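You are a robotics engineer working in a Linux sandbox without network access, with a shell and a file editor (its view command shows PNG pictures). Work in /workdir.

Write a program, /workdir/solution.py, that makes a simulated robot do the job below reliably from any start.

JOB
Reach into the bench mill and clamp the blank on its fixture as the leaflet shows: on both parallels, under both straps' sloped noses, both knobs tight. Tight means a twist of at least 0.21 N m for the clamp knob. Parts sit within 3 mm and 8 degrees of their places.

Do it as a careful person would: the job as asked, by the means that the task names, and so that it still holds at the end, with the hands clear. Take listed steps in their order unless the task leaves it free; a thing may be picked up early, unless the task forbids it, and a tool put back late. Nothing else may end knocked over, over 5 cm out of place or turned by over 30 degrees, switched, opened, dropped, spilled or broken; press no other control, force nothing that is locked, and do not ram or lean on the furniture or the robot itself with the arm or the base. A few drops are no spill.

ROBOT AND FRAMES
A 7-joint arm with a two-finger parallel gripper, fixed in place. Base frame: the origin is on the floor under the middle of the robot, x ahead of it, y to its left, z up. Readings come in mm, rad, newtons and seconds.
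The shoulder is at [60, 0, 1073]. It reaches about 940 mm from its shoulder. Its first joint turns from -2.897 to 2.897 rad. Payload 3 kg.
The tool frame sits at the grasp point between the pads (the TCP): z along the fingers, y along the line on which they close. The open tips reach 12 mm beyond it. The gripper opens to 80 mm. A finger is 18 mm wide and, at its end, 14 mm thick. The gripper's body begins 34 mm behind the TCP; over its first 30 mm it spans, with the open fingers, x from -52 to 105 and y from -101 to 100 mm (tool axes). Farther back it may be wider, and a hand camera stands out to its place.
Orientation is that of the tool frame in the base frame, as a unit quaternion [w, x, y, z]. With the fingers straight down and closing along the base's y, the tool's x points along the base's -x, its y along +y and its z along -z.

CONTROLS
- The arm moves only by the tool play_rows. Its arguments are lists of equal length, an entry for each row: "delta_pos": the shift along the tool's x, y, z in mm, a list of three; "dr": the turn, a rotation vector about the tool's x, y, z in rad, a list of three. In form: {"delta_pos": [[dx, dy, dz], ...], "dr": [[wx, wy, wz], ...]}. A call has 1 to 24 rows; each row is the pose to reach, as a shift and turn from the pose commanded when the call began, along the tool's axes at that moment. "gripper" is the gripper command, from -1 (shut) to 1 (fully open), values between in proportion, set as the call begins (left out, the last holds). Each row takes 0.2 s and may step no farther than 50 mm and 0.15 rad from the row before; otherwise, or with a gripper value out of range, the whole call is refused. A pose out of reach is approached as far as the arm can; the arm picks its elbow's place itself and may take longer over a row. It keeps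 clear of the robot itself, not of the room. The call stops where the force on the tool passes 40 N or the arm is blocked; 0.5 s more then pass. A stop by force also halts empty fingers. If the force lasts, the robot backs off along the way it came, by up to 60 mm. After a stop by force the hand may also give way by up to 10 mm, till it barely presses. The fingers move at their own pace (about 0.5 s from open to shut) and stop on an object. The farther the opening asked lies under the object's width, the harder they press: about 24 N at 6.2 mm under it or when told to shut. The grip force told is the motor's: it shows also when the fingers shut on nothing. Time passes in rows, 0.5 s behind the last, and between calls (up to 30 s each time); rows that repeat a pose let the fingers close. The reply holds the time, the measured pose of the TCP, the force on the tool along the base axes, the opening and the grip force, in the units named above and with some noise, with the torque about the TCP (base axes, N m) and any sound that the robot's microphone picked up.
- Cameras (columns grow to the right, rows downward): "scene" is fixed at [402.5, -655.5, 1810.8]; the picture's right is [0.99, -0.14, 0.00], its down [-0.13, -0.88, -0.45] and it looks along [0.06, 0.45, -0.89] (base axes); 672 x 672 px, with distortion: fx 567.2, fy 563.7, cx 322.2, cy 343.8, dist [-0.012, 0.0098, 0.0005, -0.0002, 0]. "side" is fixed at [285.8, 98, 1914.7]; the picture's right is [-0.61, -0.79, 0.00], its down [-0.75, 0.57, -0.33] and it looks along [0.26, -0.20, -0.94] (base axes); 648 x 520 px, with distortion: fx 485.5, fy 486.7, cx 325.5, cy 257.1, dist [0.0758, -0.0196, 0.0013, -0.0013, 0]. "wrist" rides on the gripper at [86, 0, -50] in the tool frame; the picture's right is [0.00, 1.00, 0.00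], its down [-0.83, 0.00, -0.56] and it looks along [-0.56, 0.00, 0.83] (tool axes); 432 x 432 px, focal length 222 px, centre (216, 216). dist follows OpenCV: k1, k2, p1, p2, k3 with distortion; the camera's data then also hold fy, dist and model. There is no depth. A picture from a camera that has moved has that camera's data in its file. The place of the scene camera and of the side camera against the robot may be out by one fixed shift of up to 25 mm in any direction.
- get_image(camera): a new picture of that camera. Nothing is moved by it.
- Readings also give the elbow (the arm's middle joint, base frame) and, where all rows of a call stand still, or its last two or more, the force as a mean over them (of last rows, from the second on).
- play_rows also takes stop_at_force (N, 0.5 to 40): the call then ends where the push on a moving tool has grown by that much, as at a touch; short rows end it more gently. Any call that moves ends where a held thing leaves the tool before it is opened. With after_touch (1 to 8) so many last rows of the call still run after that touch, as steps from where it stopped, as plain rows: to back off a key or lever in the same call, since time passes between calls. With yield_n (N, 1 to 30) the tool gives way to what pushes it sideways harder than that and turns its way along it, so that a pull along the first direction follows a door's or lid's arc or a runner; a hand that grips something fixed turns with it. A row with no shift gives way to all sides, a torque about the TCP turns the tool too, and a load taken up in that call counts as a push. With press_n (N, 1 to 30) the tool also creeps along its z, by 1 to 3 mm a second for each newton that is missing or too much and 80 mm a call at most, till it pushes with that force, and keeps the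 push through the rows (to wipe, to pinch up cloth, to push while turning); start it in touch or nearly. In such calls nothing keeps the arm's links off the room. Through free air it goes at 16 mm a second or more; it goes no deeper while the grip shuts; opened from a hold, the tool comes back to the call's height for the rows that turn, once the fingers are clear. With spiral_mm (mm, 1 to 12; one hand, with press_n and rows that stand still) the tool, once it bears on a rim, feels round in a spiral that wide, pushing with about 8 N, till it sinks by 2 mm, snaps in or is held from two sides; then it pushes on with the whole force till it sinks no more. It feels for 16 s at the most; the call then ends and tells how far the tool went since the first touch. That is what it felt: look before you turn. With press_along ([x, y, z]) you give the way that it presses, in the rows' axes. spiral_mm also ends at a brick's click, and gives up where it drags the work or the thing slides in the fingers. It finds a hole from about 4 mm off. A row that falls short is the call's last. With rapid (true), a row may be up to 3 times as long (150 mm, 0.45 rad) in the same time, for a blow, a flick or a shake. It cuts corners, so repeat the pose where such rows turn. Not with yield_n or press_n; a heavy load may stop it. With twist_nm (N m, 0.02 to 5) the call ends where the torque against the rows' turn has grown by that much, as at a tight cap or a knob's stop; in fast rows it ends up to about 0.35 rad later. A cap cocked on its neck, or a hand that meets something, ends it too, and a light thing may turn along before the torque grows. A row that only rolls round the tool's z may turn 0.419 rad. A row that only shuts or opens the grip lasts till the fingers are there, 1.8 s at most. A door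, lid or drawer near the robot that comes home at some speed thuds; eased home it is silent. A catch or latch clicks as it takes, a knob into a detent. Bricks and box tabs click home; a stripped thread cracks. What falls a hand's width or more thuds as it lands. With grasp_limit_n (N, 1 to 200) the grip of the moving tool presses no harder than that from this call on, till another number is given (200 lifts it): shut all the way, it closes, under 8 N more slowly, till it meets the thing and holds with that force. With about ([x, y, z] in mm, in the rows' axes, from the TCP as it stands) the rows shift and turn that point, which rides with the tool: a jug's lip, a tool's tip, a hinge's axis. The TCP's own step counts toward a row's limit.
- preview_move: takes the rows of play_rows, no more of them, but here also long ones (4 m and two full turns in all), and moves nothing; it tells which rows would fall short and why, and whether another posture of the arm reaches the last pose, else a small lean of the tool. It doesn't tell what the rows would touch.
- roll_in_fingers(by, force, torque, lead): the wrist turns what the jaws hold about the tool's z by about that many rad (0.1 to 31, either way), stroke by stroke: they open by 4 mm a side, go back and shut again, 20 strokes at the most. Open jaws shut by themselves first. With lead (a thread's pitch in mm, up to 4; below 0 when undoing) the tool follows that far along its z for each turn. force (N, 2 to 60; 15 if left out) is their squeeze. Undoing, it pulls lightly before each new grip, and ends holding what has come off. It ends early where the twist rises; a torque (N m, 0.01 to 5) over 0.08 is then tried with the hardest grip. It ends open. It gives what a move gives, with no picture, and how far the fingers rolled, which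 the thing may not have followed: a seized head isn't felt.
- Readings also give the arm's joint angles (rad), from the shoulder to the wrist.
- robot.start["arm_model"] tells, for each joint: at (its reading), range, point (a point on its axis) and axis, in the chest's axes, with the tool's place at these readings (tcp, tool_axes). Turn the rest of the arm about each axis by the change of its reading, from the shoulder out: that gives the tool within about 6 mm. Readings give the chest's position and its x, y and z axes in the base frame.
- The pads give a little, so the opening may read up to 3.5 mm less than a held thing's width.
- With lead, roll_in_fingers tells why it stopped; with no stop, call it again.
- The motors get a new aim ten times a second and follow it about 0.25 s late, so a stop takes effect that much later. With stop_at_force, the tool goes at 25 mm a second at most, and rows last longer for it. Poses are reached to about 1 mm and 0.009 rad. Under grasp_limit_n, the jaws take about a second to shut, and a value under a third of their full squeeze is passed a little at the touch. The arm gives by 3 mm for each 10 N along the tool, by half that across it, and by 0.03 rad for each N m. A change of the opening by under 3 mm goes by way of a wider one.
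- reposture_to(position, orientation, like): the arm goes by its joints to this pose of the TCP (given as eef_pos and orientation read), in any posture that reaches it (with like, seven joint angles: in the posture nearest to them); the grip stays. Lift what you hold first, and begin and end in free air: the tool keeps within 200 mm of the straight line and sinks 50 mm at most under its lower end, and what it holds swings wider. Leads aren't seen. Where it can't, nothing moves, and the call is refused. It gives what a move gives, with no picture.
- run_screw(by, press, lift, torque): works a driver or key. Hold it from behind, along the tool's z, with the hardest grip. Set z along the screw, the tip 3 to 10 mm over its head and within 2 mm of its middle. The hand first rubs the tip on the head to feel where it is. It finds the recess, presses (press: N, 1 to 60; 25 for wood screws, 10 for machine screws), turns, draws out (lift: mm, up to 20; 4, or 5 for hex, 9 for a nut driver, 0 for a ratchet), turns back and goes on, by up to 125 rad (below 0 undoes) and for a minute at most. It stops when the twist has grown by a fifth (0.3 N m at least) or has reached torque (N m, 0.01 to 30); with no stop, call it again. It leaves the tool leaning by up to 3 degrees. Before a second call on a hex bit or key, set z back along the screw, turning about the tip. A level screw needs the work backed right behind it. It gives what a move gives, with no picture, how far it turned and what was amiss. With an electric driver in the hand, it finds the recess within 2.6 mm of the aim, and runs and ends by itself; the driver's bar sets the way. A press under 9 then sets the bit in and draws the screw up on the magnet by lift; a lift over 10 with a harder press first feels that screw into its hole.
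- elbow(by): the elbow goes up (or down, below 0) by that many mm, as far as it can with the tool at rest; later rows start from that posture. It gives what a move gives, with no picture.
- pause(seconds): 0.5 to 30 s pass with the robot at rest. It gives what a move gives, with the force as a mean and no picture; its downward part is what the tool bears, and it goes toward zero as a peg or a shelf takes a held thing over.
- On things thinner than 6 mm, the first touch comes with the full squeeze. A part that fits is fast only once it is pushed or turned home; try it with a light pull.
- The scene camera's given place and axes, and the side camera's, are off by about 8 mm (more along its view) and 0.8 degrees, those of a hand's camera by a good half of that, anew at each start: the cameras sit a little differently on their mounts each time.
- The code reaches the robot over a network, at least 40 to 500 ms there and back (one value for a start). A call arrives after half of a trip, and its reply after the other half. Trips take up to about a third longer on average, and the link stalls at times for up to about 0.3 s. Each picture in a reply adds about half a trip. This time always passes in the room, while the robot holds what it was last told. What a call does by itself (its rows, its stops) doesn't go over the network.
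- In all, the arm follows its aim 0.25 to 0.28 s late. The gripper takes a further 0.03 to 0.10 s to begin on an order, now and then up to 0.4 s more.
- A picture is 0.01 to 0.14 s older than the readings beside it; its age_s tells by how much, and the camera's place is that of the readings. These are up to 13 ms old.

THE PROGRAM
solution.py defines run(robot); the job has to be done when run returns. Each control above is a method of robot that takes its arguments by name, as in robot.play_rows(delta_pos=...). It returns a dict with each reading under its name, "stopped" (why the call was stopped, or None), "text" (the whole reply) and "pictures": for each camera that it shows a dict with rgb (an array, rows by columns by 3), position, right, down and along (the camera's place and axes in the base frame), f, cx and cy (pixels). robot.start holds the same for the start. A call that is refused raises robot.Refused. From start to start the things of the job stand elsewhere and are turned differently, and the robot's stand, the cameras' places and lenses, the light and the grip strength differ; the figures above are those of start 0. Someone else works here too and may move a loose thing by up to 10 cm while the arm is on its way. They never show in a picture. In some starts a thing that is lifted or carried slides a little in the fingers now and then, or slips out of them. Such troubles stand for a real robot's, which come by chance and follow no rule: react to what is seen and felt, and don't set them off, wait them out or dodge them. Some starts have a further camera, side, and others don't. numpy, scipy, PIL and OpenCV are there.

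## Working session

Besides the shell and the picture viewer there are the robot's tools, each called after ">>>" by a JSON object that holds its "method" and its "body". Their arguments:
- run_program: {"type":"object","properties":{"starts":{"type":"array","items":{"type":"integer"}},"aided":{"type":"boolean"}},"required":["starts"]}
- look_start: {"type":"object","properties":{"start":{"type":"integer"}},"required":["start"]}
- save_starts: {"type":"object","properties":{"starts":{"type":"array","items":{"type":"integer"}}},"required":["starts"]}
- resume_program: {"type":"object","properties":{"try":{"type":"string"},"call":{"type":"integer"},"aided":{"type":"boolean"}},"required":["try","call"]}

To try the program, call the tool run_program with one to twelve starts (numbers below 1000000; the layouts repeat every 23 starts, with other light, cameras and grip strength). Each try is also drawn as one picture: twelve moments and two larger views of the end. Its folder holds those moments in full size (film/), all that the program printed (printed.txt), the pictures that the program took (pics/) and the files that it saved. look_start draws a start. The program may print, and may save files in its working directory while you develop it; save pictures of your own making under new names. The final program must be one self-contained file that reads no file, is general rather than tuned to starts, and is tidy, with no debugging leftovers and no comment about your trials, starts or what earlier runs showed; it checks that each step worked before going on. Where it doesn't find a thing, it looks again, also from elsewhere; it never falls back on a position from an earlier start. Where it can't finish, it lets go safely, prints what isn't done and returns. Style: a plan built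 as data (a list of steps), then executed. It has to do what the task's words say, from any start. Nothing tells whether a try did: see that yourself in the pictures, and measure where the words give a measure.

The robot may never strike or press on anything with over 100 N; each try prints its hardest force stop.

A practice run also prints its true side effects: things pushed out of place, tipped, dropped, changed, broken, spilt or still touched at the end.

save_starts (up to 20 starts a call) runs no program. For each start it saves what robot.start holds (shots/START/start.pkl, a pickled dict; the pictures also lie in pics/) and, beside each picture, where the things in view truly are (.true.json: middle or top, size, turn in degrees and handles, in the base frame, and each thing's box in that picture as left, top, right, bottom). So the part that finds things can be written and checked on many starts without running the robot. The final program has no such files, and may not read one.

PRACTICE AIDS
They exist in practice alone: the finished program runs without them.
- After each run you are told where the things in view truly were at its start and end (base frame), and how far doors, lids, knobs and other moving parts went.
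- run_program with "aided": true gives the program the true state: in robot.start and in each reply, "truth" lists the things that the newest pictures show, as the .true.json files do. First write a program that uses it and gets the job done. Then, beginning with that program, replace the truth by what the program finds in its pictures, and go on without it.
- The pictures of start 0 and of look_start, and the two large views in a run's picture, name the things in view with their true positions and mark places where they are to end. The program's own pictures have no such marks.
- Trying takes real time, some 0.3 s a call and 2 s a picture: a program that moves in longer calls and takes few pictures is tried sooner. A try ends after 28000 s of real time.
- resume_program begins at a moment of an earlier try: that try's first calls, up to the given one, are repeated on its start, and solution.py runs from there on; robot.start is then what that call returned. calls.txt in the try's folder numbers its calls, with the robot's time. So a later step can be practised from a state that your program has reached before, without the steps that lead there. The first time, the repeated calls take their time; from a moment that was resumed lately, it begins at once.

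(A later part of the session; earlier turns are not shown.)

```bash
cd /workdir; cat src/f_plan.py
```

```text
# ------------------------------------------------------------------------------------- choosing moves

PAD = lattice(np.linspace(-7.5, 7.5, 6), [0], np.linspace(-6.5, 10.5, 7))
SHUT_TIPS = lattice((-9, 9), (-14, 14), [12])
HOVER = 70.0
HAND_MARGIN, ARM_MARGIN = 2.0, 8.0
LETTING_GO = 3.0
SEATS = {PARALLEL: [pose((x, 0, 5), QUARTER * Z) for x in (POCKET_X, -POCKET_X)],
         BLANK: [pose((0, 0, 28), QUARTER * Z)],
         STRAP: [pose((0, side * STUD_Y, 46), -side * QUARTER * Z) for side in (1, -1)],
         KNOB: [pose((0, side * STUD_Y, 65)) for side in (1, -1)]}
OPEN_BENCH = lattice(range(-160, 81, 40), [side * y for y in range(280, 501, 40) for side in (1, -1)], [BENCH])


@dataclass
class Grasps:
    """Ways to hold a part or press on it: the tool's poses in the part's frame, and what goes with each."""
    holds: np.ndarray
    widths: np.ndarray
    openings: np.ndarray
    pads: np.ndarray
    costs: np.ndarray

    def __len__(self):
        return len(self.costs)

    def __getitem__(self, which):
        return Grasps(*(column[which] for column in vars(self).values()))

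    def by_cost(self):
        return self[np.argsort(self.costs, kind="stable")[:np.isfinite(self.costs).sum()]]


@dataclass
class Move:
    """The next thing to do with a part: "seat" it, or "carry" or "drag" it to a handier place."""
    way: str
    part: Part
    grasp: Grasps
    goal: np.ndarray
    cost: float
    away: Callable
    slack: float = 0.0

    @property
    def tool(self):
        return self.part.frame @ self.grasp.holds


def on_stud(part, seat):
    """Whether a part is a knob that sits on this seat's stud, tight or not."""
    offset = part.centre - seat[:3, 3]
    return part.kind is KNOB and part.upright and np.hypot(*offset[:2]) < 4 and -3 < offset[2] < 12


def length_heading(kind, frames):
    """The heading of a part's length; for a knob on its side, of its axis."""
    level = abs(frames[..., 2:3, 2]) > 0.9 if kind is KNOB else abs(frames[..., 2:3, 0]) < 0.7
    lengthwise = np.where(level, frames[..., :2, 0], frames[..., :2, 2])
    return np.arctan2(lengthwise[..., 1], lengthwise[..., 0])


def heading_of(tools):
    """The hand's heading, counted so that the last joint's stop lies where the count wraps."""
    return (np.arctan2(-tools[..., 0, 1], tools[..., 1, 1]) + 2.3) % (2 * np.pi)


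def grasps_on(part, pitches=np.arange(-9, 7) * 0.125, offsets=(0, 3, 6, 10, 16, 24, 31), rises=(-9, -6, -4, -2, 0, 2, 5)):
    """The ways to close the pads on two sides of a part, the plainest first."""
    kind, axes = part.kind, part.frame[:3, :3].T
    across = np.vstack([axes, -axes])
    if kind is KNOB:
        level = unit(np.cross(axes[2], Z + 0.01 * X))
        across = Rotation.from_rotvec(np.outer(np.arange(24) * np.pi / 12, axes[2])).apply(level)
        offsets = [offset for offset in offsets if offset < (7 if part.upright else 11)]
    if kind is STRAP and part.upright:
        across = across[[1, 4]]
    across = across[abs(across[:, 2]) < 0.6]
    ahead = unit(np.cross(across, Z))
    sides = pose(np.tile(part.centre, (len(across), 1)))
    sides[:, :3, :3] = np.stack([ahead, across, np.cross(ahead, across)], 2)
    spans = apply_each(inverse(sides) @ part.frame, kind.corners)
    side, pitch, offset, rise = lattice(range(len(sides)), pitches, np.union1d(offsets, np.negative(offsets)), rises).T
    side = side.astype(int)
    holds = inverse(part.frame) @ sides[side] @ hand_pose(np.c_[offset, 0 * rise, spans[side, :, 2].max(1) + rise], 0, pitch)
    widths = np.ptp(spans[..., 1], axis=1).round()[side]
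    sunk = (widths / 2 - 1.5)[:, None, None] * holds[:, None, :3, 1]
    pads = np.min([(distance(apply_each(holds, PAD) + way * sunk, kind.solids[:1]) < 0).mean(1) for way in (1, -1)], 0)
    costs = 10 * abs(pitch) + 10 * abs(across[side, 2]) + 0.25 * abs(offset) + 22 * (0.8 - pads).clip(0) + 5.0 * (widths > 55)
    usable = np.flatnonzero((widths < 77) & (pads > 0.18))
    usable = usable[gaps(holds[usable], HAND_BODY, kind.solids[:1], 3) > 2]
    both = np.r_[usable, usable[widths[usable] < 70]]
    narrow = np.arange(len(both)) >= len(usable)
    openings = np.minimum(widths[both] + np.where(narrow, 5, 14), 80)
    return Grasps(holds[both], widths[both], openings, pads[both], costs[both] + 2.0 * narrow).by_cost()


def setting_down(kind, grasps):
    """For each grasp the best way to put the part on a level: a cost, the quarter turns that it will
    still lack to be upright, and its pose over the origin, along x, as it is let go."""
    pitch, roll = np.vstack([lattice(np.arange(-18, 13) * 0.0625, [0]), lattice([0], (-0.55, 0.55))]).T
    tools = hand_pose((0, 0, 0), 0, pitch, roll)[:, None]
    frames = tools @ inverse(grasps.holds)
    upward = frames[..., 2, :3]
    tilt = np.arccos(np.clip(abs(upward[..., 2]) if kind.colour == "steel" else upward[..., 2], -1, 1))
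    lacking = np.where(tilt < kind.settles, 0, np.round(tilt / QUARTER))
    lean = np.maximum(abs(tilt - lacking * QUARTER), 0 if kind is KNOB else abs(upward[..., 0]))
    lowest = (upward @ kind.corners.T).min(-1)
    drop = (lowest + frames[..., 2, 3] - (tools[..., 2, :3] @ hand_points(0).T).min(-1) + 2).clip(0)
    costs = 100 * lacking + 20 * lean + 2 * drop + (3 * abs(pitch) + 30 * abs(roll))[:, None]
    costs[(lean > kind.settles) | (drop > 8)] = np.inf
    best = costs.argmin(0), np.arange(len(grasps))
    frames = frames[best]
    frames[:, :3, 3] = np.outer((drop - lowest)[best], Z)
    return costs[best], lacking[best], about(Z, -length_heading(kind, frames)) @ frames


def next_grasps(kind, rest):
    """A few grasps that take a part on from a way of lying: to its seat, or else toward upright."""
    part = Part(kind, shifted(rest, -apply(rest, kind.corners)[:, 2].min() * Z))
    if part.upright:
        grasps = grasps_on(part, [0] if kind is KNOB else [0, 0.25, -0.25], [0], [0])
        return grasps[(grasps.widths < 55) & (grasps.openings > grasps.widths + 9)][::4 if kind is KNOB else 1]
    grasps = grasps_on(part)
    grasps = grasps[((part.frame[2] @ grasps.holds)[:, 3:] + (part.frame[2, :3] @ grasps.holds[:, :3, :3]) @ hand_points(0).T).min(1) > 2]
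    grasps = replace(grasps, costs=grasps.costs + setting_down(kind, grasps)[0]).by_cost()[:6]
    return replace(grasps, costs=grasps.costs - grasps.costs[:1])


def presses_on(part):
    """The ways to set the shut fingertips on a lying part's top, the plainest first."""
    length, corners = length_heading(part.kind, part.frame), apply(part.frame, part.kind.corners) - part.centre
    spots = apply(about(Z, length), lattice((0, 12, -12, 24, -24, 32, -32), (0, 16, -16), [corners[:, 2].max()]))
    around = (part.centre + spots - 0.5 * Z)[:, None] + 5 * direction(length + np.arange(4) * QUARTER)
    spots = spots[(distance(apply(inverse(part.frame), around), part.kind.solids[:1]).max(1) < 0) | ~spots[:, :2].any(1)]
    heading, pitch, roll = lattice(np.arange(24) * np.pi / 12, np.arange(-6, 5) * 0.19, (0, 0.2, -0.2, 0.4, -0.4)).T
    tools = hand_pose((0, 0, 0), heading, pitch, roll)
    tips = apply_each(tools, SHUT_TIPS)
    bearing = np.exp(tips[..., 2:].min(1, keepdims=True) - tips[..., 2:])
    touch = (tips * bearing).sum(1) / bearing.sum(1)
    holds = np.concatenate([inverse(part.frame) @ pose(part.centre + spot - touch) @ tools for spot in spots])
    costs = 6 * abs(pitch) + 20 * abs(roll) + 4.0 * (pitch * roll != 0) + 12.0 * (abs(pitch) < 0.3)
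    costs = np.add.outer(0.15 * np.linalg.norm(spots[:, :2], axis=1), costs * (3 if part.kind is KNOB else 1)).ravel()
    return Grasps(holds, *np.zeros((3, len(costs))), costs).by_cost()


def backed_off(tools, length=HOVER):
    """The tool's poses drawn back, halfway between straight up and against the fingers' direction."""
    return pose(length * unit(Z - tools[..., :3, 2])) @ tools


def raised(tools, length=HOVER):
    return pose(length * Z) @ tools


def along_wall(tools, length=HOVER):
    """The tool's poses drawn up and toward the mill's front, and a little away from its side."""
    return pose(length * unit(Z - X + 0.25 * Y * np.sign(tools[..., 1:2, 3]))) @ tools


def way_out(part):
    """How the hand comes to a part and leaves with it: among the fixture's pins, straight up."""
    return raised if (abs(part.centre[:2]) < (50, 100)).all() else backed_off


class Planner:
    """Finds moves, in the mill's frame, that the arm can make without touching anything."""

    def __init__(self, chain, mill):
        self.chain, self.mill = chain, mill
        self.leaflet = ROOM_FOR_LEAFLET

    @property
    def furniture(self):
        return MILL_BODY + FIXTURE_BODY + [BACK_OF_BENCH, self.leaflet]

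    def arm_room(self, tools):
        """The gap between the arm and the furniture, or less where a joint is near its limit or the wrist is twisted."""
        if not len(tools):
            return np.empty(0)
        postures, room = self.chain.solve(self.mill @ tools)
        room = np.minimum(200 * (room - JOINT_ROOM), 20 * (2 - abs(postures[:, 4])).clip(0))
        return np.minimum(arm_gaps(self.chain, self.mill, postures, self.furniture + [BENCH_TOP]), ARM_MARGIN + room)

    def tightness(self, tools, openings, others, away=backed_off, slack=0.0):
        """A cost for coming to and leaving each pose with little room; infinite where it can't be done."""
        hand, arm = np.full((2, len(tools)), 60.0)
        openings = np.broadcast_to(openings, len(tools))
        for length in (0, HOVER, 25):
            for opening in np.unique(openings):
                some = (openings == opening) & (hand >= HAND_MARGIN) & (arm >= ARM_MARGIN)
                poses, points = away(tools[some], length), hand_points(opening)
                above_bench = (poses[:, 2, :3] @ points.T).min(1) + poses[:, 2, 3] - BENCH
                room = np.minimum(gaps(poses, points, self.furniture + others, 6) + slack, 3 * (above_bench + slack) - 3.5)
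                hand[some] = np.minimum(hand[some], room)
            some = (hand >= HAND_MARGIN) & (arm >= ARM_MARGIN) & (length != 25)
            arm[some] = np.minimum(arm[some], self.arm_room(away(tools[some], length)) + 4 * slack)
        return np.where((hand >= HAND_MARGIN) & (arm >= ARM_MARGIN), (6 - hand).clip(0) + 0.2 * (25 - arm).clip(0), np.inf)

    def possible(self, grasps, part, others, enough):
        """The best of the grasps that can be taken on the part where it lies, with their tightness."""
        costs = np.full(len(grasps), np.inf)
        for start in range(0, len(grasps), 200):
            some = grasps[start:start + 200]
            costs[start:start + 200] = some.costs + self.tightness(part.frame @ some.holds, some.openings, others, way_out(part))
            if (costs < some.costs[-1] + 4).sum() >= enough:
                break
        return replace(grasps, costs=costs).by_cost()[:enough]

    def costs_at(self, frames, grasps, others, away=backed_off, slack=0.0):
        """A table of what each grasp costs with the part at each pose."""
        tools = (frames[:, None] @ grasps.holds).reshape(-1, 4, 4)
        costs = self.tightness(tools, np.tile(grasps.openings, len(frames)), others, away, slack)
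        return costs.reshape(len(frames), len(grasps)) + grasps.costs

    def seating(self, part, grasps, seats, others):
        """For each grasp the cost of seating the part with it, and the part's pose in the handiest seat."""
        frames = np.array([seat @ twin for seat in seats for twin in part.kind.twins])
        turns = heading_of(frames[:, None] @ grasps.holds) - heading_of(part.frame @ grasps.holds)
        letting_go = replace(grasps, openings=np.minimum(grasps.widths + 2 * LETTING_GO, 80))
        costs = self.costs_at(frames, letting_go, others, raised) + abs(turns)
        costs += np.repeat(3.0 * np.arange(len(seats)), len(part.kind.twins))[:, None]
        return costs.min(0), frames[costs.argmin(0)]

    def seat_moves(self, part, seats, others):
        """Take the part where it lies and put it in one of the seats."""
        if not part.upright:
            return []
        grasps = grasps_on(part, [0], [0]) if part.kind is KNOB else grasps_on(part, np.arange(-6, 7) * 0.125, (0, 5, 10, 16))
        grasps = self.possible(grasps[grasps.pads > 0.3], part, others, 4 if part.kind is KNOB else 40)
        costs, goals = self.seating(part, grasps, [seat for seat in seats if on_stud(part, seat)] or seats, others)
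        return [Move("seat", part, grasps[index], goals[index], costs[index], way_out(part))
                for index in np.argsort(costs)[:3] if np.isfinite(costs[index])]

    def free(self, kind, frames, others, margin):
        """Whether the part would lie on the bench with this margin all round, at each pose."""
        on_bench = distance(apply_each(frames, kind.corners) * (1, 1, 0) + (BENCH - 15) * Z, [BENCH_TOP]).max(1) < -min(margin, 12)
        return on_bench & (gaps(frames, kind.points, self.furniture + others, margin + 1) >= margin)

    def carry_moves(self, part, others):
        """Take the part any way it can be taken, and set it down more upright or in a handier place."""
        kind, grasps = part.kind, grasps_on(part)
        grasps = replace(grasps, costs=grasps.costs + setting_down(kind, grasps)[0]).by_cost()
        grasps = self.possible(grasps, part, others, 12)
        if not len(grasps):
            return []
        _, lacking, poses = setting_down(kind, grasps)
        rest = kind.rests[0] if lacking[0] == 0 else kind.rests[-1] if lacking[0] == 2 else kind.rests[1]
        if kind is STRAP and lacking[0] == 1 and poses[0, 2, 1] < 0:
            rest = kind.rests[2]
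        following = next_grasps(kind, rest)
        spots = OPEN_BENCH[np.argsort(np.linalg.norm(OPEN_BENCH - part.centre, axis=1))]
        for some in np.array_split(spots, 6):
            places = (pose(some)[:, None] @ about(Z, np.arange(12) * np.pi / 6)).reshape(-1, 4, 4)
            places = places[self.free(kind, places @ rest, others, 25)]
            costs = 0.02 * np.linalg.norm(places[:, :3, 3] - part.centre, axis=1) + 0.03 * (-100 - places[:, 0, 3]).clip(0)
            costs += 2 * self.costs_at(places @ rest, following, others).min(1, initial=np.inf)
            best = np.argsort(costs)[:min(np.isfinite(costs).sum(), 40)]
            putting = replace(grasps, holds=poses @ grasps.holds)
            table = self.costs_at(places[best], putting, others) + costs[best, None]
            table += abs(heading_of(places[best, None] @ putting.holds) - heading_of(part.frame @ grasps.holds))
            if np.isfinite(table).any():
                return [Move("carry", part, grasps[index], places[best[table[:, index].argmin()]] @ poses[index], table[:, index].min(), way_out(part))
                        for index in np.argsort(table.min(0))[:3] if np.isfinite(table[:, index]).any()]
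        return []

    def leaning_press(self, part, others, opening):
        """The roomiest way that a random search finds to set one corner of a finger on a part's top."""
        top = apply(part.frame, part.kind.corners)[:, 2].max()
        tips = lattice((-9, 9), (-14 - opening / 2, 14 + opening / 2), [12])

        def tools_at(touches):
            corners = tips @ touches[:, :3, :3].transpose(0, 2, 1)
            lowest = corners[np.arange(len(corners)), corners[..., 2].argmin(1)]
            return pose((top - touches[:, 2, 3:]) * Z - lowest) @ touches

        def room(touches):
            tools, under = tools_at(touches), touches[:, :3, 3] * (1, 1, 0) + (top - 5) * Z
            found = gaps(tools, hand_points(opening), self.furniture + others + [BENCH_TOP], 4)
            found = np.minimum(found, -0.5 - distance(apply(inverse(part.frame), under), part.kind.solids[:1]))
            near = found > -3
            found[near] = np.minimum(found[near], self.arm_room(tools[near]) / 4)
            return np.where(near, found, found - 40)

        random = np.random.default_rng(0)
        spots = apply(part.frame, random.uniform(-0.9, 0.9, (30000, 3)) * part.kind.half)
        touches = pose(spots, Rotation.random(len(spots), random).as_rotvec())
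        best = evolve(touches[touches[:, 2, 2] < -0.2], room, np.geomspace(5, 0.4, 14), 1500, random)[:1]
        return Grasps(inverse(part.frame) @ tools_at(best), np.zeros(1), np.full(1, opening), np.zeros(1), np.zeros(1)), room(best)[0]

    def far_drag_moves(self, part, others):
        """Draw out a part that lies where no plain pose of the hand gets at it."""
        presses = sorted((self.leaning_press(part, others, opening) for opening in (0, 80)), key=lambda press: -press[1])
        return [move for press, room in presses if room > -1.5 for move in
                self.drags(part, press, others, raised if part.in_mill else along_wall, max(HAND_MARGIN + 0.3 - room, 0))]

    def drag_moves(self, part, others):
        return self.drags(part, self.possible(presses_on(part), part, others, 30), others, way_out(part))

    def drags(self, part, presses, others, away, slack=0.0):
        """Slide the part along, under the fingertips, to where it can be taken or toward there."""
        ways, lengths = direction(length_heading(part.kind, part.frame) + np.arange(24) * np.pi / 12), np.arange(1, 15) * 20.0
        ways = np.vstack([ways, -X, Y, -Y])
        lie, start_gap = direction(length_heading(part.kind, part.frame)), gaps(part.frame, part.kind.points, self.furniture + others, 8)[0]
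        tipping = np.linalg.norm(np.cross(ways, lie), axis=1) ** 2 * (10 if part.kind is PARALLEL and part.upright else 0)
        trial = next_grasps(part.kind, part.frame)
        costs, moves = np.tile(presses.costs, (len(ways), 1)) + tipping[:, None], []
        for length in lengths:
            goals = pose(length * ways) @ part.frame
            going = np.isfinite(costs).any(1) & self.free(part.kind, goals, others, min(start_gap - 1, 7))
            going &= self.free(part.kind, pose(-10 * ways) @ goals, others, min(start_gap - 1, 7))
            costs[~going] = np.inf
            if not going.any() or (moves and min(move.cost for move in moves) < 40 + 0.06 * length + presses.costs[0]):
                break
            costs[going] = np.maximum(costs[going], self.costs_at(goals[going], presses, others, away, slack) + tipping[going, None])
            going = np.flatnonzero(np.isfinite(costs).any(1))
            after = self.costs_at(goals[going], trial, others).min(1, initial=np.inf)
            remote = np.linalg.norm(abs(goals[going, :2, 3] + 110 * X[:2]) - (0, 350), axis=1)
            after += 0.15 * (-130 - goals[going, 0, 3]).clip(0)
            for way, rest in zip(going, np.minimum(after, 30 + 0.3 * remote)):
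                moves.append(Move("drag", part, presses[costs[way].argmin()], goals[way], 40 + 0.06 * length + costs[way].min() + rest, away, slack))
        return sorted(moves, key=lambda move: move.cost)[:6]

    def moves(self, wanted, seats, parts):
        """The moves that bring one of the wanted parts nearer to a seat, the most promising first."""
        def others(part):
            return [other.solid() for other in parts if other is not part]

        for find in (lambda part: self.seat_moves(part, seats, others(part)),
                     lambda part: self.carry_moves(part, others(part)),
                     lambda part: self.drag_moves(part, others(part)),
                     lambda part: self.far_drag_moves(part, others(part))):
            yield from sorted((move for part in wanted for move in find(part)), key=lambda move: move.cost)
```

```bash
cd /workdir; cat src/g_cell.py src/h_sight.py
```

```text
# ------------------------------------------------------------------------------ getting about the mill

TRAVEL_MARGIN = 15.0
LOOSE_PARTS = box((-260, 600), (-1000, 1000), (BENCH - 30, BENCH + 12))
SURVEY_OF_FIXTURE = [((-110, 0, 270), 0, 0, 0), ((-10, 0, 150), 0, 0, 0), ((25, 0, 105), 0, -0.33, 0),
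                     ((-20, -70, 135), 0.5, -0.15, 0), ((-20, 70, 135), -0.5, -0.15, 0),
                     ((-40, 50, 120), QUARTER, -0.1, 0), ((0, 10, 90), QUARTER, -0.2, 0)]


class Cell(Planner):
    """The arm at the mill: knows where the mill is and finds ways around it."""

    def __init__(self, robot):
        self.arm = Arm(robot)
        super().__init__(self.arm.chain, np.eye(4))
        self.loose, self.seated, self.first_views = [], [], []
        self.load = np.empty((0, 3))

    def others(self, part=None):
        return [other.solid() for other in self.loose + self.seated if other is not part]

    def hand_at(self, position, heading, pitch=0.0, roll=0.0):
        return self.mill @ hand_pose(position, heading, pitch, roll)

    @property
    def hand(self):
        """The tool's pose in the mill's frame."""
        return inverse(self.mill) @ self.arm.tool

    def clearance(self, postures, solids, opening=None):
        """The least gap between the solids and the arm with its load, for each posture."""
        chain = self.arm.chain
        points = np.vstack([hand_points(self.arm.opening if opening is None else opening), self.load])
        return np.minimum(arm_gaps(chain, self.mill, postures, solids),
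                          gaps(inverse(self.mill) @ chain.forward(postures)[0], points, solids, 60))

    def waypoints(self, ends, postures):
        """Poses above both ends of a trip, and in front of the mill beside and between them."""
        rolls = np.clip(postures[:, 6], *(self.chain.limits[6] + (0.3, -0.3)))
        found, spots = [], set()
        for end, height in itertools.product(inverse(self.mill) @ ends, (60, 90, 120, 160, 210)):
            x, y, z = end[:3, 3].round()
            found += [self.mill @ raised(end, height - z)] if height > z + 5 else []
            spots |= {(x, y, height), *((front, beside, height) for front in (-105, -150) for beside in (y, np.clip(y, -130, 130)))}
        spots = apply(self.mill, sorted(spots))
        return found + [one for roll in rolls[:1 + (np.ptp(rolls) > 0.2)] for one in hand_pose(spots, self.chain.bearing(spots) - roll)]

    def passable(self, first, second, margins, solids, opening):
        """Whether the arm keeps the margins (at the start, on the way, at the end) between two postures."""
        postures = np.linspace(first, second, int(abs(first - second).max() / 0.06) + 8)
        needed = np.interp(np.linspace(0, 1, len(postures)), (0, 0.3, 0.7, 1), np.repeat(margins, (1, 2, 1))) - 3
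        if (self.clearance(postures, solids, opening) < needed).any():
            return False
        postures = self.chain.track(first, self.chain.forward(postures)[0])
        return (arm_gaps(self.chain, self.mill, postures, solids) > needed - 3).all()

    def route(self, goal, margin=TRAVEL_MARGIN, opening=None, least=7.0):
        """The postures on the shortest chain of joint moves to goal that keeps the margin, or at least `least`."""
        ends = np.array([self.arm.tool, goal])
        postures, room = self.chain.solve(ends)
        if room[1] < -JOINT_ROOM:
            return None
        postures[0] = self.arm.joints
        solids = self.furniture + self.others() + [LOOSE_PARTS]
        between, room = self.chain.solve(self.waypoints(ends, postures))
        postures = np.vstack([postures, between[(room > JOINT_ROOM) & (self.clearance(between, solids, opening) >= margin)]])
        margins = np.minimum(self.clearance(postures[:2], solids, opening), margin).tolist() + [margin] * len(between)
        places = (inverse(self.mill) @ self.chain.forward(postures)[0])[:, :3, 3]
        lengths = np.linalg.norm(places[:, None] - places, axis=2) + 20 * abs(postures[:, None, 6] - postures[:, 6])
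        tolls = np.r_[0, 0, 25 + 2 * (-105 - places[2:, 0]).clip(0) + 0.8 * (places[2:, 2] - 90).clip(0) * bool(len(self.load))]
        queue, done = [(0.0, 0.0, [0])], set()
        while queue:
            _, cost, path = heapq.heappop(queue)
            last = path[-1]
            if last in done or (last and not self.passable(*postures[path[-2:]], (margins[path[-2]], margin, margins[last]), solids, opening)):
                continue
            if last == 1:
                return list(postures[path])
            done.add(last)
            for index in set(range(len(postures))) - done:
                total = cost + tolls[index] + lengths[last, index]
                heapq.heappush(queue, (total + lengths[index, 1], total, path + [index]))
        return self.route(goal, margin / 2, opening, least) if margin / 2 > least else None

    def mind_elbow(self, posture):
        """Take the planned posture where the arm has strayed from it and has the room to change."""
        room = self.clearance(np.linspace(self.arm.joints, posture, 12), self.furniture + self.others() + [LOOSE_PARTS])
        if abs(self.arm.joints - posture).max() > 0.12 and room.min() > min(room[0], room[-1], 12) - 2:
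            self.arm.settle(posture)

    def travel(self, goal, margin=TRAVEL_MARGIN):
        postures = self.route(goal, margin, least=1.5)
        if postures is None:
            raise Trouble("no free way for the arm")
        for first, second in zip(postures, postures[1:]):
            if not self.arm.swing(first, second, 30 if len(self.load) else 40):
                raise Trouble(f"the arm was stopped on its way ({self.arm.reply['stopped']})")
            self.mind_elbow(second)

    def reachable(self, goals, margin=TRAVEL_MARGIN):
        """Those of the poses that the arm can take with the margin all round."""
        postures, room = self.arm.chain.solve(goals)
        fine = (room > JOINT_ROOM) & (self.clearance(postures, self.furniture + self.others()) >= margin)
        return [goal for goal, good in zip(goals, fine) if good]

    def spot_mill(self, pictures):
        """The mill's rough place from these pictures, else from new ones with the arm swung aside."""
        arm, first = self.arm, self.arm.joints
        for swing in (None, 0.6, -0.6, 0):
            if swing is not None:
                posture = np.array([first[0] + first[2] + swing, -0.6, 0, 2.3, 0, 1.4, 0])
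                arm.swing(arm.joints, posture)
                pictures = {camera: arm.look(camera) for camera in pictures}
            for some in (list(pictures.values()), *([one] for one in pictures.values())):
                place = rough_mill_place(some)
                if place is not None:
                    yield place

    def measure_fixture(self, place):
        """Look at the fixture from several sides; fit its place and the hand camera's mount to that."""
        self.mill, self.arm.mount[:] = mill_pose(place), 0
        pictures, shares = [], []
        for view in SURVEY_OF_FIXTURE:
            for goal in self.reachable([self.hand_at(*view)], 15):
                self.travel(goal, TRAVEL_MARGIN if pictures else 60)
                picture = self.arm.look()
                guess = search_fixture(picture, place, *((14, 0.015) if pictures else (60, 0.09)))
                mount = self.arm.mount.copy()
                better, shares = fit_fixture(pictures + [picture], [place] * len(pictures) + [guess], self.arm.mount)
                if min(shares) > 0.55:
                    pictures, place, self.mill = pictures + [picture], better, mill_pose(better)
                else:
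                    self.arm.mount[:] = mount
            if not pictures:
                return False
        self.first_views = pictures
        print(f"fixture at {place[:3].round(1)}, turned {np.degrees(place[3]):.1f} degrees, from {len(pictures)} views")
        return len(pictures) >= 4

    def find_fixture(self):
        start = self.arm.robot.start["pictures"]
        pictures = {camera: self.arm.as_picture(camera, data) for camera, data in start.items()}
        if not any(self.measure_fixture(place) for place in self.spot_mill(pictures)):
            raise Trouble("the fixture was not found")


# ----------------------------------------------------------------------------- keeping track of parts

ON_BENCH = box((-230, 320), (-700, 700), (BENCH - 10, 0))
SURVEY_OF_BENCH = [[hand_pose((x, side * y, z), side * heading, pitch) for x, y, z, heading, pitch in views]
                   for views in ([(-100, 260, 200, 0, 0), (-130, 250, 160, 0.3, 0.1), (-170, 250, 130, 0.4, 0.2)],
                                 [(-100, 400, 110, 0, 0), (-100, 340, 110, 0.4, 0.1), (-130, 290, 110, 0.7, 0.2)],
                                 [(-170, 130, 110, QUARTER, -0.2), (-170, 60, 110, 0.8, -0.2)],
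                                 [(20, 340, 60, 0, 0.2), (-40, 330, 60, 0.2, 0.3), (-120, 300, 60, 0.3, 0.4)])
                   for side in (1, -1)]
SURVEY_OF_TRAY = [[hand_pose((x, side * y, z), side * heading, pitch) for x, y, z, heading, pitch in views]
                  for views in ([(-120, 110, 150, 0.3, 0), (-120, 70, 150, 0.3, 0), (-130, 50, 180, 0, 0)],
                                [(40, 60, 130, 0.5, 0.3), (20, 40, 150, 0.4, 0.3), (0, 20, 170, 0.2, 0.3)])
                  for side in (1, -1)]
INSIDE_MILL = (-140, -194, -48), (220, 195, 90)
ABOVE_BENCH = (-220, -600, BENCH + 3), (260, 600, BENCH + 55)
CLEARLY_SEEN, SOMETHING_THERE = 0.52, 0.3
EDGE_STAGES = [(5, False), (3, False), *FINE_STAGES]


def lies_in(part, seat):
    """Whether the ends of a part's axes are where the seat has them."""
    ends = np.diag(part.kind.half)[[2] if part.kind is KNOB else [0, 2]]
    ends = np.vstack([ends, -ends])
    return np.linalg.norm(apply(part.twin_nearest(seat), ends) - apply(seat, ends), axis=1).max() < 3.4


class Sight(Cell):
    """Knows where the parts are."""

    def free_seats(self, kind):
        return [seat for seat in SEATS[kind] if not any(part.kind is kind and apart(part.frame, seat)[0] < 8 for part in self.seated)]

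    def lying(self, kind):
        return [part for part in self.loose if part.kind is kind]

    def missing(self, kind):
        return len(self.free_seats(kind)) > len(self.lying(kind))

    def in_view(self, picture, part):
        """The share of a part that the picture would show."""
        points = apply(part.frame, part.kind.points)
        seen = picture.holds(picture.project(apply(self.mill, points))) & ~picture.behind_fingers(apply(self.mill, points))
        return np.mean(seen & ~hidden(apply(inverse(self.mill), picture.eye()), points, MILL_BODY + [self.leaflet]))

    def observe(self, picture):
        """Bring the list of parts on the bench up to date with a picture."""
        found = find_parts(picture, self.mill, MILL_BODY + [BACK_OF_BENCH, self.leaflet], ON_BENCH)
        found = [part for part in found if self.in_view(picture, part) > 0.6
                 and not any(old.pinned and part.near(old) for old in self.loose)]
        for old in self.loose:
            if not old.pinned and self.in_view(picture, old) > 0.6:
                start = self.mill @ old.frame
                frame, share = fit_part([picture], old.kind, start, pose(start[:3, 3]), ON_A_LEVEL, EDGE_STAGES)
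                if share > max([0.5] + [part.share + 0.15 for part in found if part.near(old)]):
                    found = [part for part in found if not part.near(old)] + [Part(old.kind, inverse(self.mill) @ frame, share)]
        kept = [old for old in self.loose if old.pinned or self.in_view(picture, old) < 0.95]
        for part in sorted(found, key=lambda part: part.share):
            part.range = np.linalg.norm(apply(self.mill, part.centre) - picture.eye()) / self.in_view(picture, part) ** 2
            better = [old for old in self.loose if part.near(old) and old.range < 0.6 * part.range
                      and np.linalg.norm(old.centre - part.centre) < 5]
            kept = (better or [part])[:1] + [old for old in kept if not part.near(old)]
        kept.sort(key=lambda part: not part.pinned)
        self.loose = [part for kind in KINDS for part in [part for part in kept if part.kind is kind][:len(self.free_seats(kind))]]

    def look_from(self, views):
        """A picture from the first of these views that the arm can get to."""
        for goal in self.reachable(self.mill @ views)[:6]:
            if self.route(goal):
                with contextlib.suppress(Trouble):
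                    self.travel(goal)
                return self.arm.look()
        return None

    def close_look(self, part, taken):
        """A near picture of a part, from a side that the pictures taken show least."""
        heading, pitch, back, aside = lattice(np.arange(12) * np.pi / 6, (-0.6, -0.3, 0, 0.3), (70, 100, 140), (0, 50, -50)).T
        tools = hand_pose(part.centre, heading, pitch) @ pose(np.c_[0 * back, aside, -back])
        eyes = (tools @ CAMERA_IN_TOOL)[:, :3, 3]
        sights = unit(eyes - part.centre)
        costs = 0.003 * back + 0.001 * abs(aside) + 0.08 * abs(heading_of(tools) - heading_of(self.hand))
        costs += np.max([0 * back, *(sights @ unit(apply(inverse(self.mill), other.eye()) - part.centre) for other in taken)], 0).clip(0.4)
        corners = part.centre + 0.7 * (apply(part.frame, part.kind.points[::8]) - part.centre)
        costs += 2 * np.any([behind(eyes, corners, planes) for planes in self.furniture + self.others(part)], 0).mean(1)
        return self.look_from(tools[np.argsort(costs)[:200]])

    def survey(self):
        """Picture the empty mill; find the leaflet's stand, and the parts in front of the mill and on both sides."""
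        self.first_views += filter(None, map(self.look_from, SURVEY_OF_TRAY))
        self.observe(self.first_views[0])
        for views in SURVEY_OF_BENCH[1::-1]:
            picture = self.look_from(views)
            if picture is not None and views is SURVEY_OF_BENCH[0]:
                self.leaflet = find_leaflet(picture, self.mill, self.leaflet)
            if picture is not None:
                self.observe(picture)

    def close_looks(self, part, pictures, count):
        """These near pictures of a part that is not in the lists, with more added up to the count."""
        self.loose.append(part)
        for _ in range(count - len(pictures)):
            pictures = pictures + list(filter(None, [self.close_look(part, pictures)]))
        self.loose.remove(part)
        return pictures

    def inspect(self, part, near, far=(), may_be_seated=True):
        """Look at a part from near, from two sides. Note it as seated, as lying where it is seen, or not at all."""
        near = self.close_looks(part, near, 2)
        if not near:
            return
        before, part = part, pin_down([*near, *far], self.mill, part)
        print("   seen", describe(inverse(before.frame) @ part.frame), round(part.share, 2))
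        seats = [seat for seat in self.free_seats(part.kind) if may_be_seated and lies_in(part, seat)]
        if part.share > CLEARLY_SEEN:
            (self.seated if seats else self.loose).append(part)
        if not seats: print("   NOT SEATED", describe(part.frame))

    def locate(self, kind, clues, region, solids):
        """Find a part that lies any way at all from clues: pictures, each with its evidence of such a part."""
        for picture, evidence in clues:
            for part in self.loose + self.seated:
                if part.kind.colour == kind.colour or kind.colour == "steel":
                    outline = filled(picture.project(apply(self.mill @ part.frame, 1.15 * part.kind.corners)), evidence.shape)
                    evidence[(cv2.dilate(outline, np.ones((9, 9))) > 0) & (evidence > 0)] = 0
        part, pictures = find_fallen(clues, self.mill, kind, region, solids)
        if part is not None:
            print("   rough", describe(part.frame))
            self.inspect(part, [], pictures[:2], kind is not KNOB)

    def search_mill(self, kind):
        """Take the first pictures of the mill again, and look for a part where they have changed."""
        clues = []
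        for before in self.first_views:
            picture = self.look_from((inverse(self.mill) @ before.tool)[None])
            if picture is not None:
                evidence = changes(picture, before, self.mill[2, 3] - 20) if kind.colour == "steel" else picture.likeness[kind.colour]
                clues.append((picture, 2 * evidence - 1))
        self.locate(kind, clues, INSIDE_MILL, MILL_BODY[:2] + MILL_BODY[4:6] + FIXTURE_BODY[:2])

    def locate_on_bench(self, kind, pictures, region):
        solids = MILL_BODY + [BACK_OF_BENCH, self.leaflet]
        clues = [(picture, colour_evidence(picture, self.mill, kind.colour, solids, ON_BENCH)) for picture in pictures]
        self.locate(kind, clues, region, solids + [BENCH_TOP])

    def search_bench(self, kind):
        """Look at the bench from one place after another, the nearest first."""
        pictures = []
        for picture in filter(None, map(self.look_from, sorted(SURVEY_OF_BENCH, key=lambda views: apart(views[0], self.hand)[0]))):
            self.observe(picture)
            if not self.missing(kind):
                return
            pictures.append(picture)
        self.locate_on_bench(kind, pictures, ABOVE_BENCH)

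    def search(self, kind):
        """Look for the missing parts of a kind, first where the hand is."""
        x, y, _ = self.hand[:3, 3]
        self.arm.grip(80)
        for place in (self.search_mill, self.search_bench)[::1 if x > -160 and abs(y) < 215 else -1]:
            if self.missing(kind):
                place(kind)

    def look_again(self, part):
        """See what has become of a part that may have moved."""
        if part.pinned or part.in_mill:
            self.loose.remove(part)
        if not part.in_mill:
            self.observe(self.arm.look())

    def find_again(self, part):
        """The part as a new picture shows it, in the turn nearest to the known one; None if it lies otherwise."""
        if part.pinned:
            return part
        picture = self.arm.look()
        self.observe(picture)
        for again in self.lying(part.kind):
            frame = again.twin_nearest(part.frame)
            gap, angle = apart(frame, part.frame)
            if gap < 12 and angle < 0.25:
                again.frame = frame
                return again
        if self.missing(part.kind) and edge_support(picture, part.kind, (self.mill @ part.frame)[None], 4)[0] > SOMETHING_THERE:
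            self.locate_on_bench(part.kind, self.close_looks(part, [picture], 3), (part.centre - 40, part.centre + 40))
        return None
```

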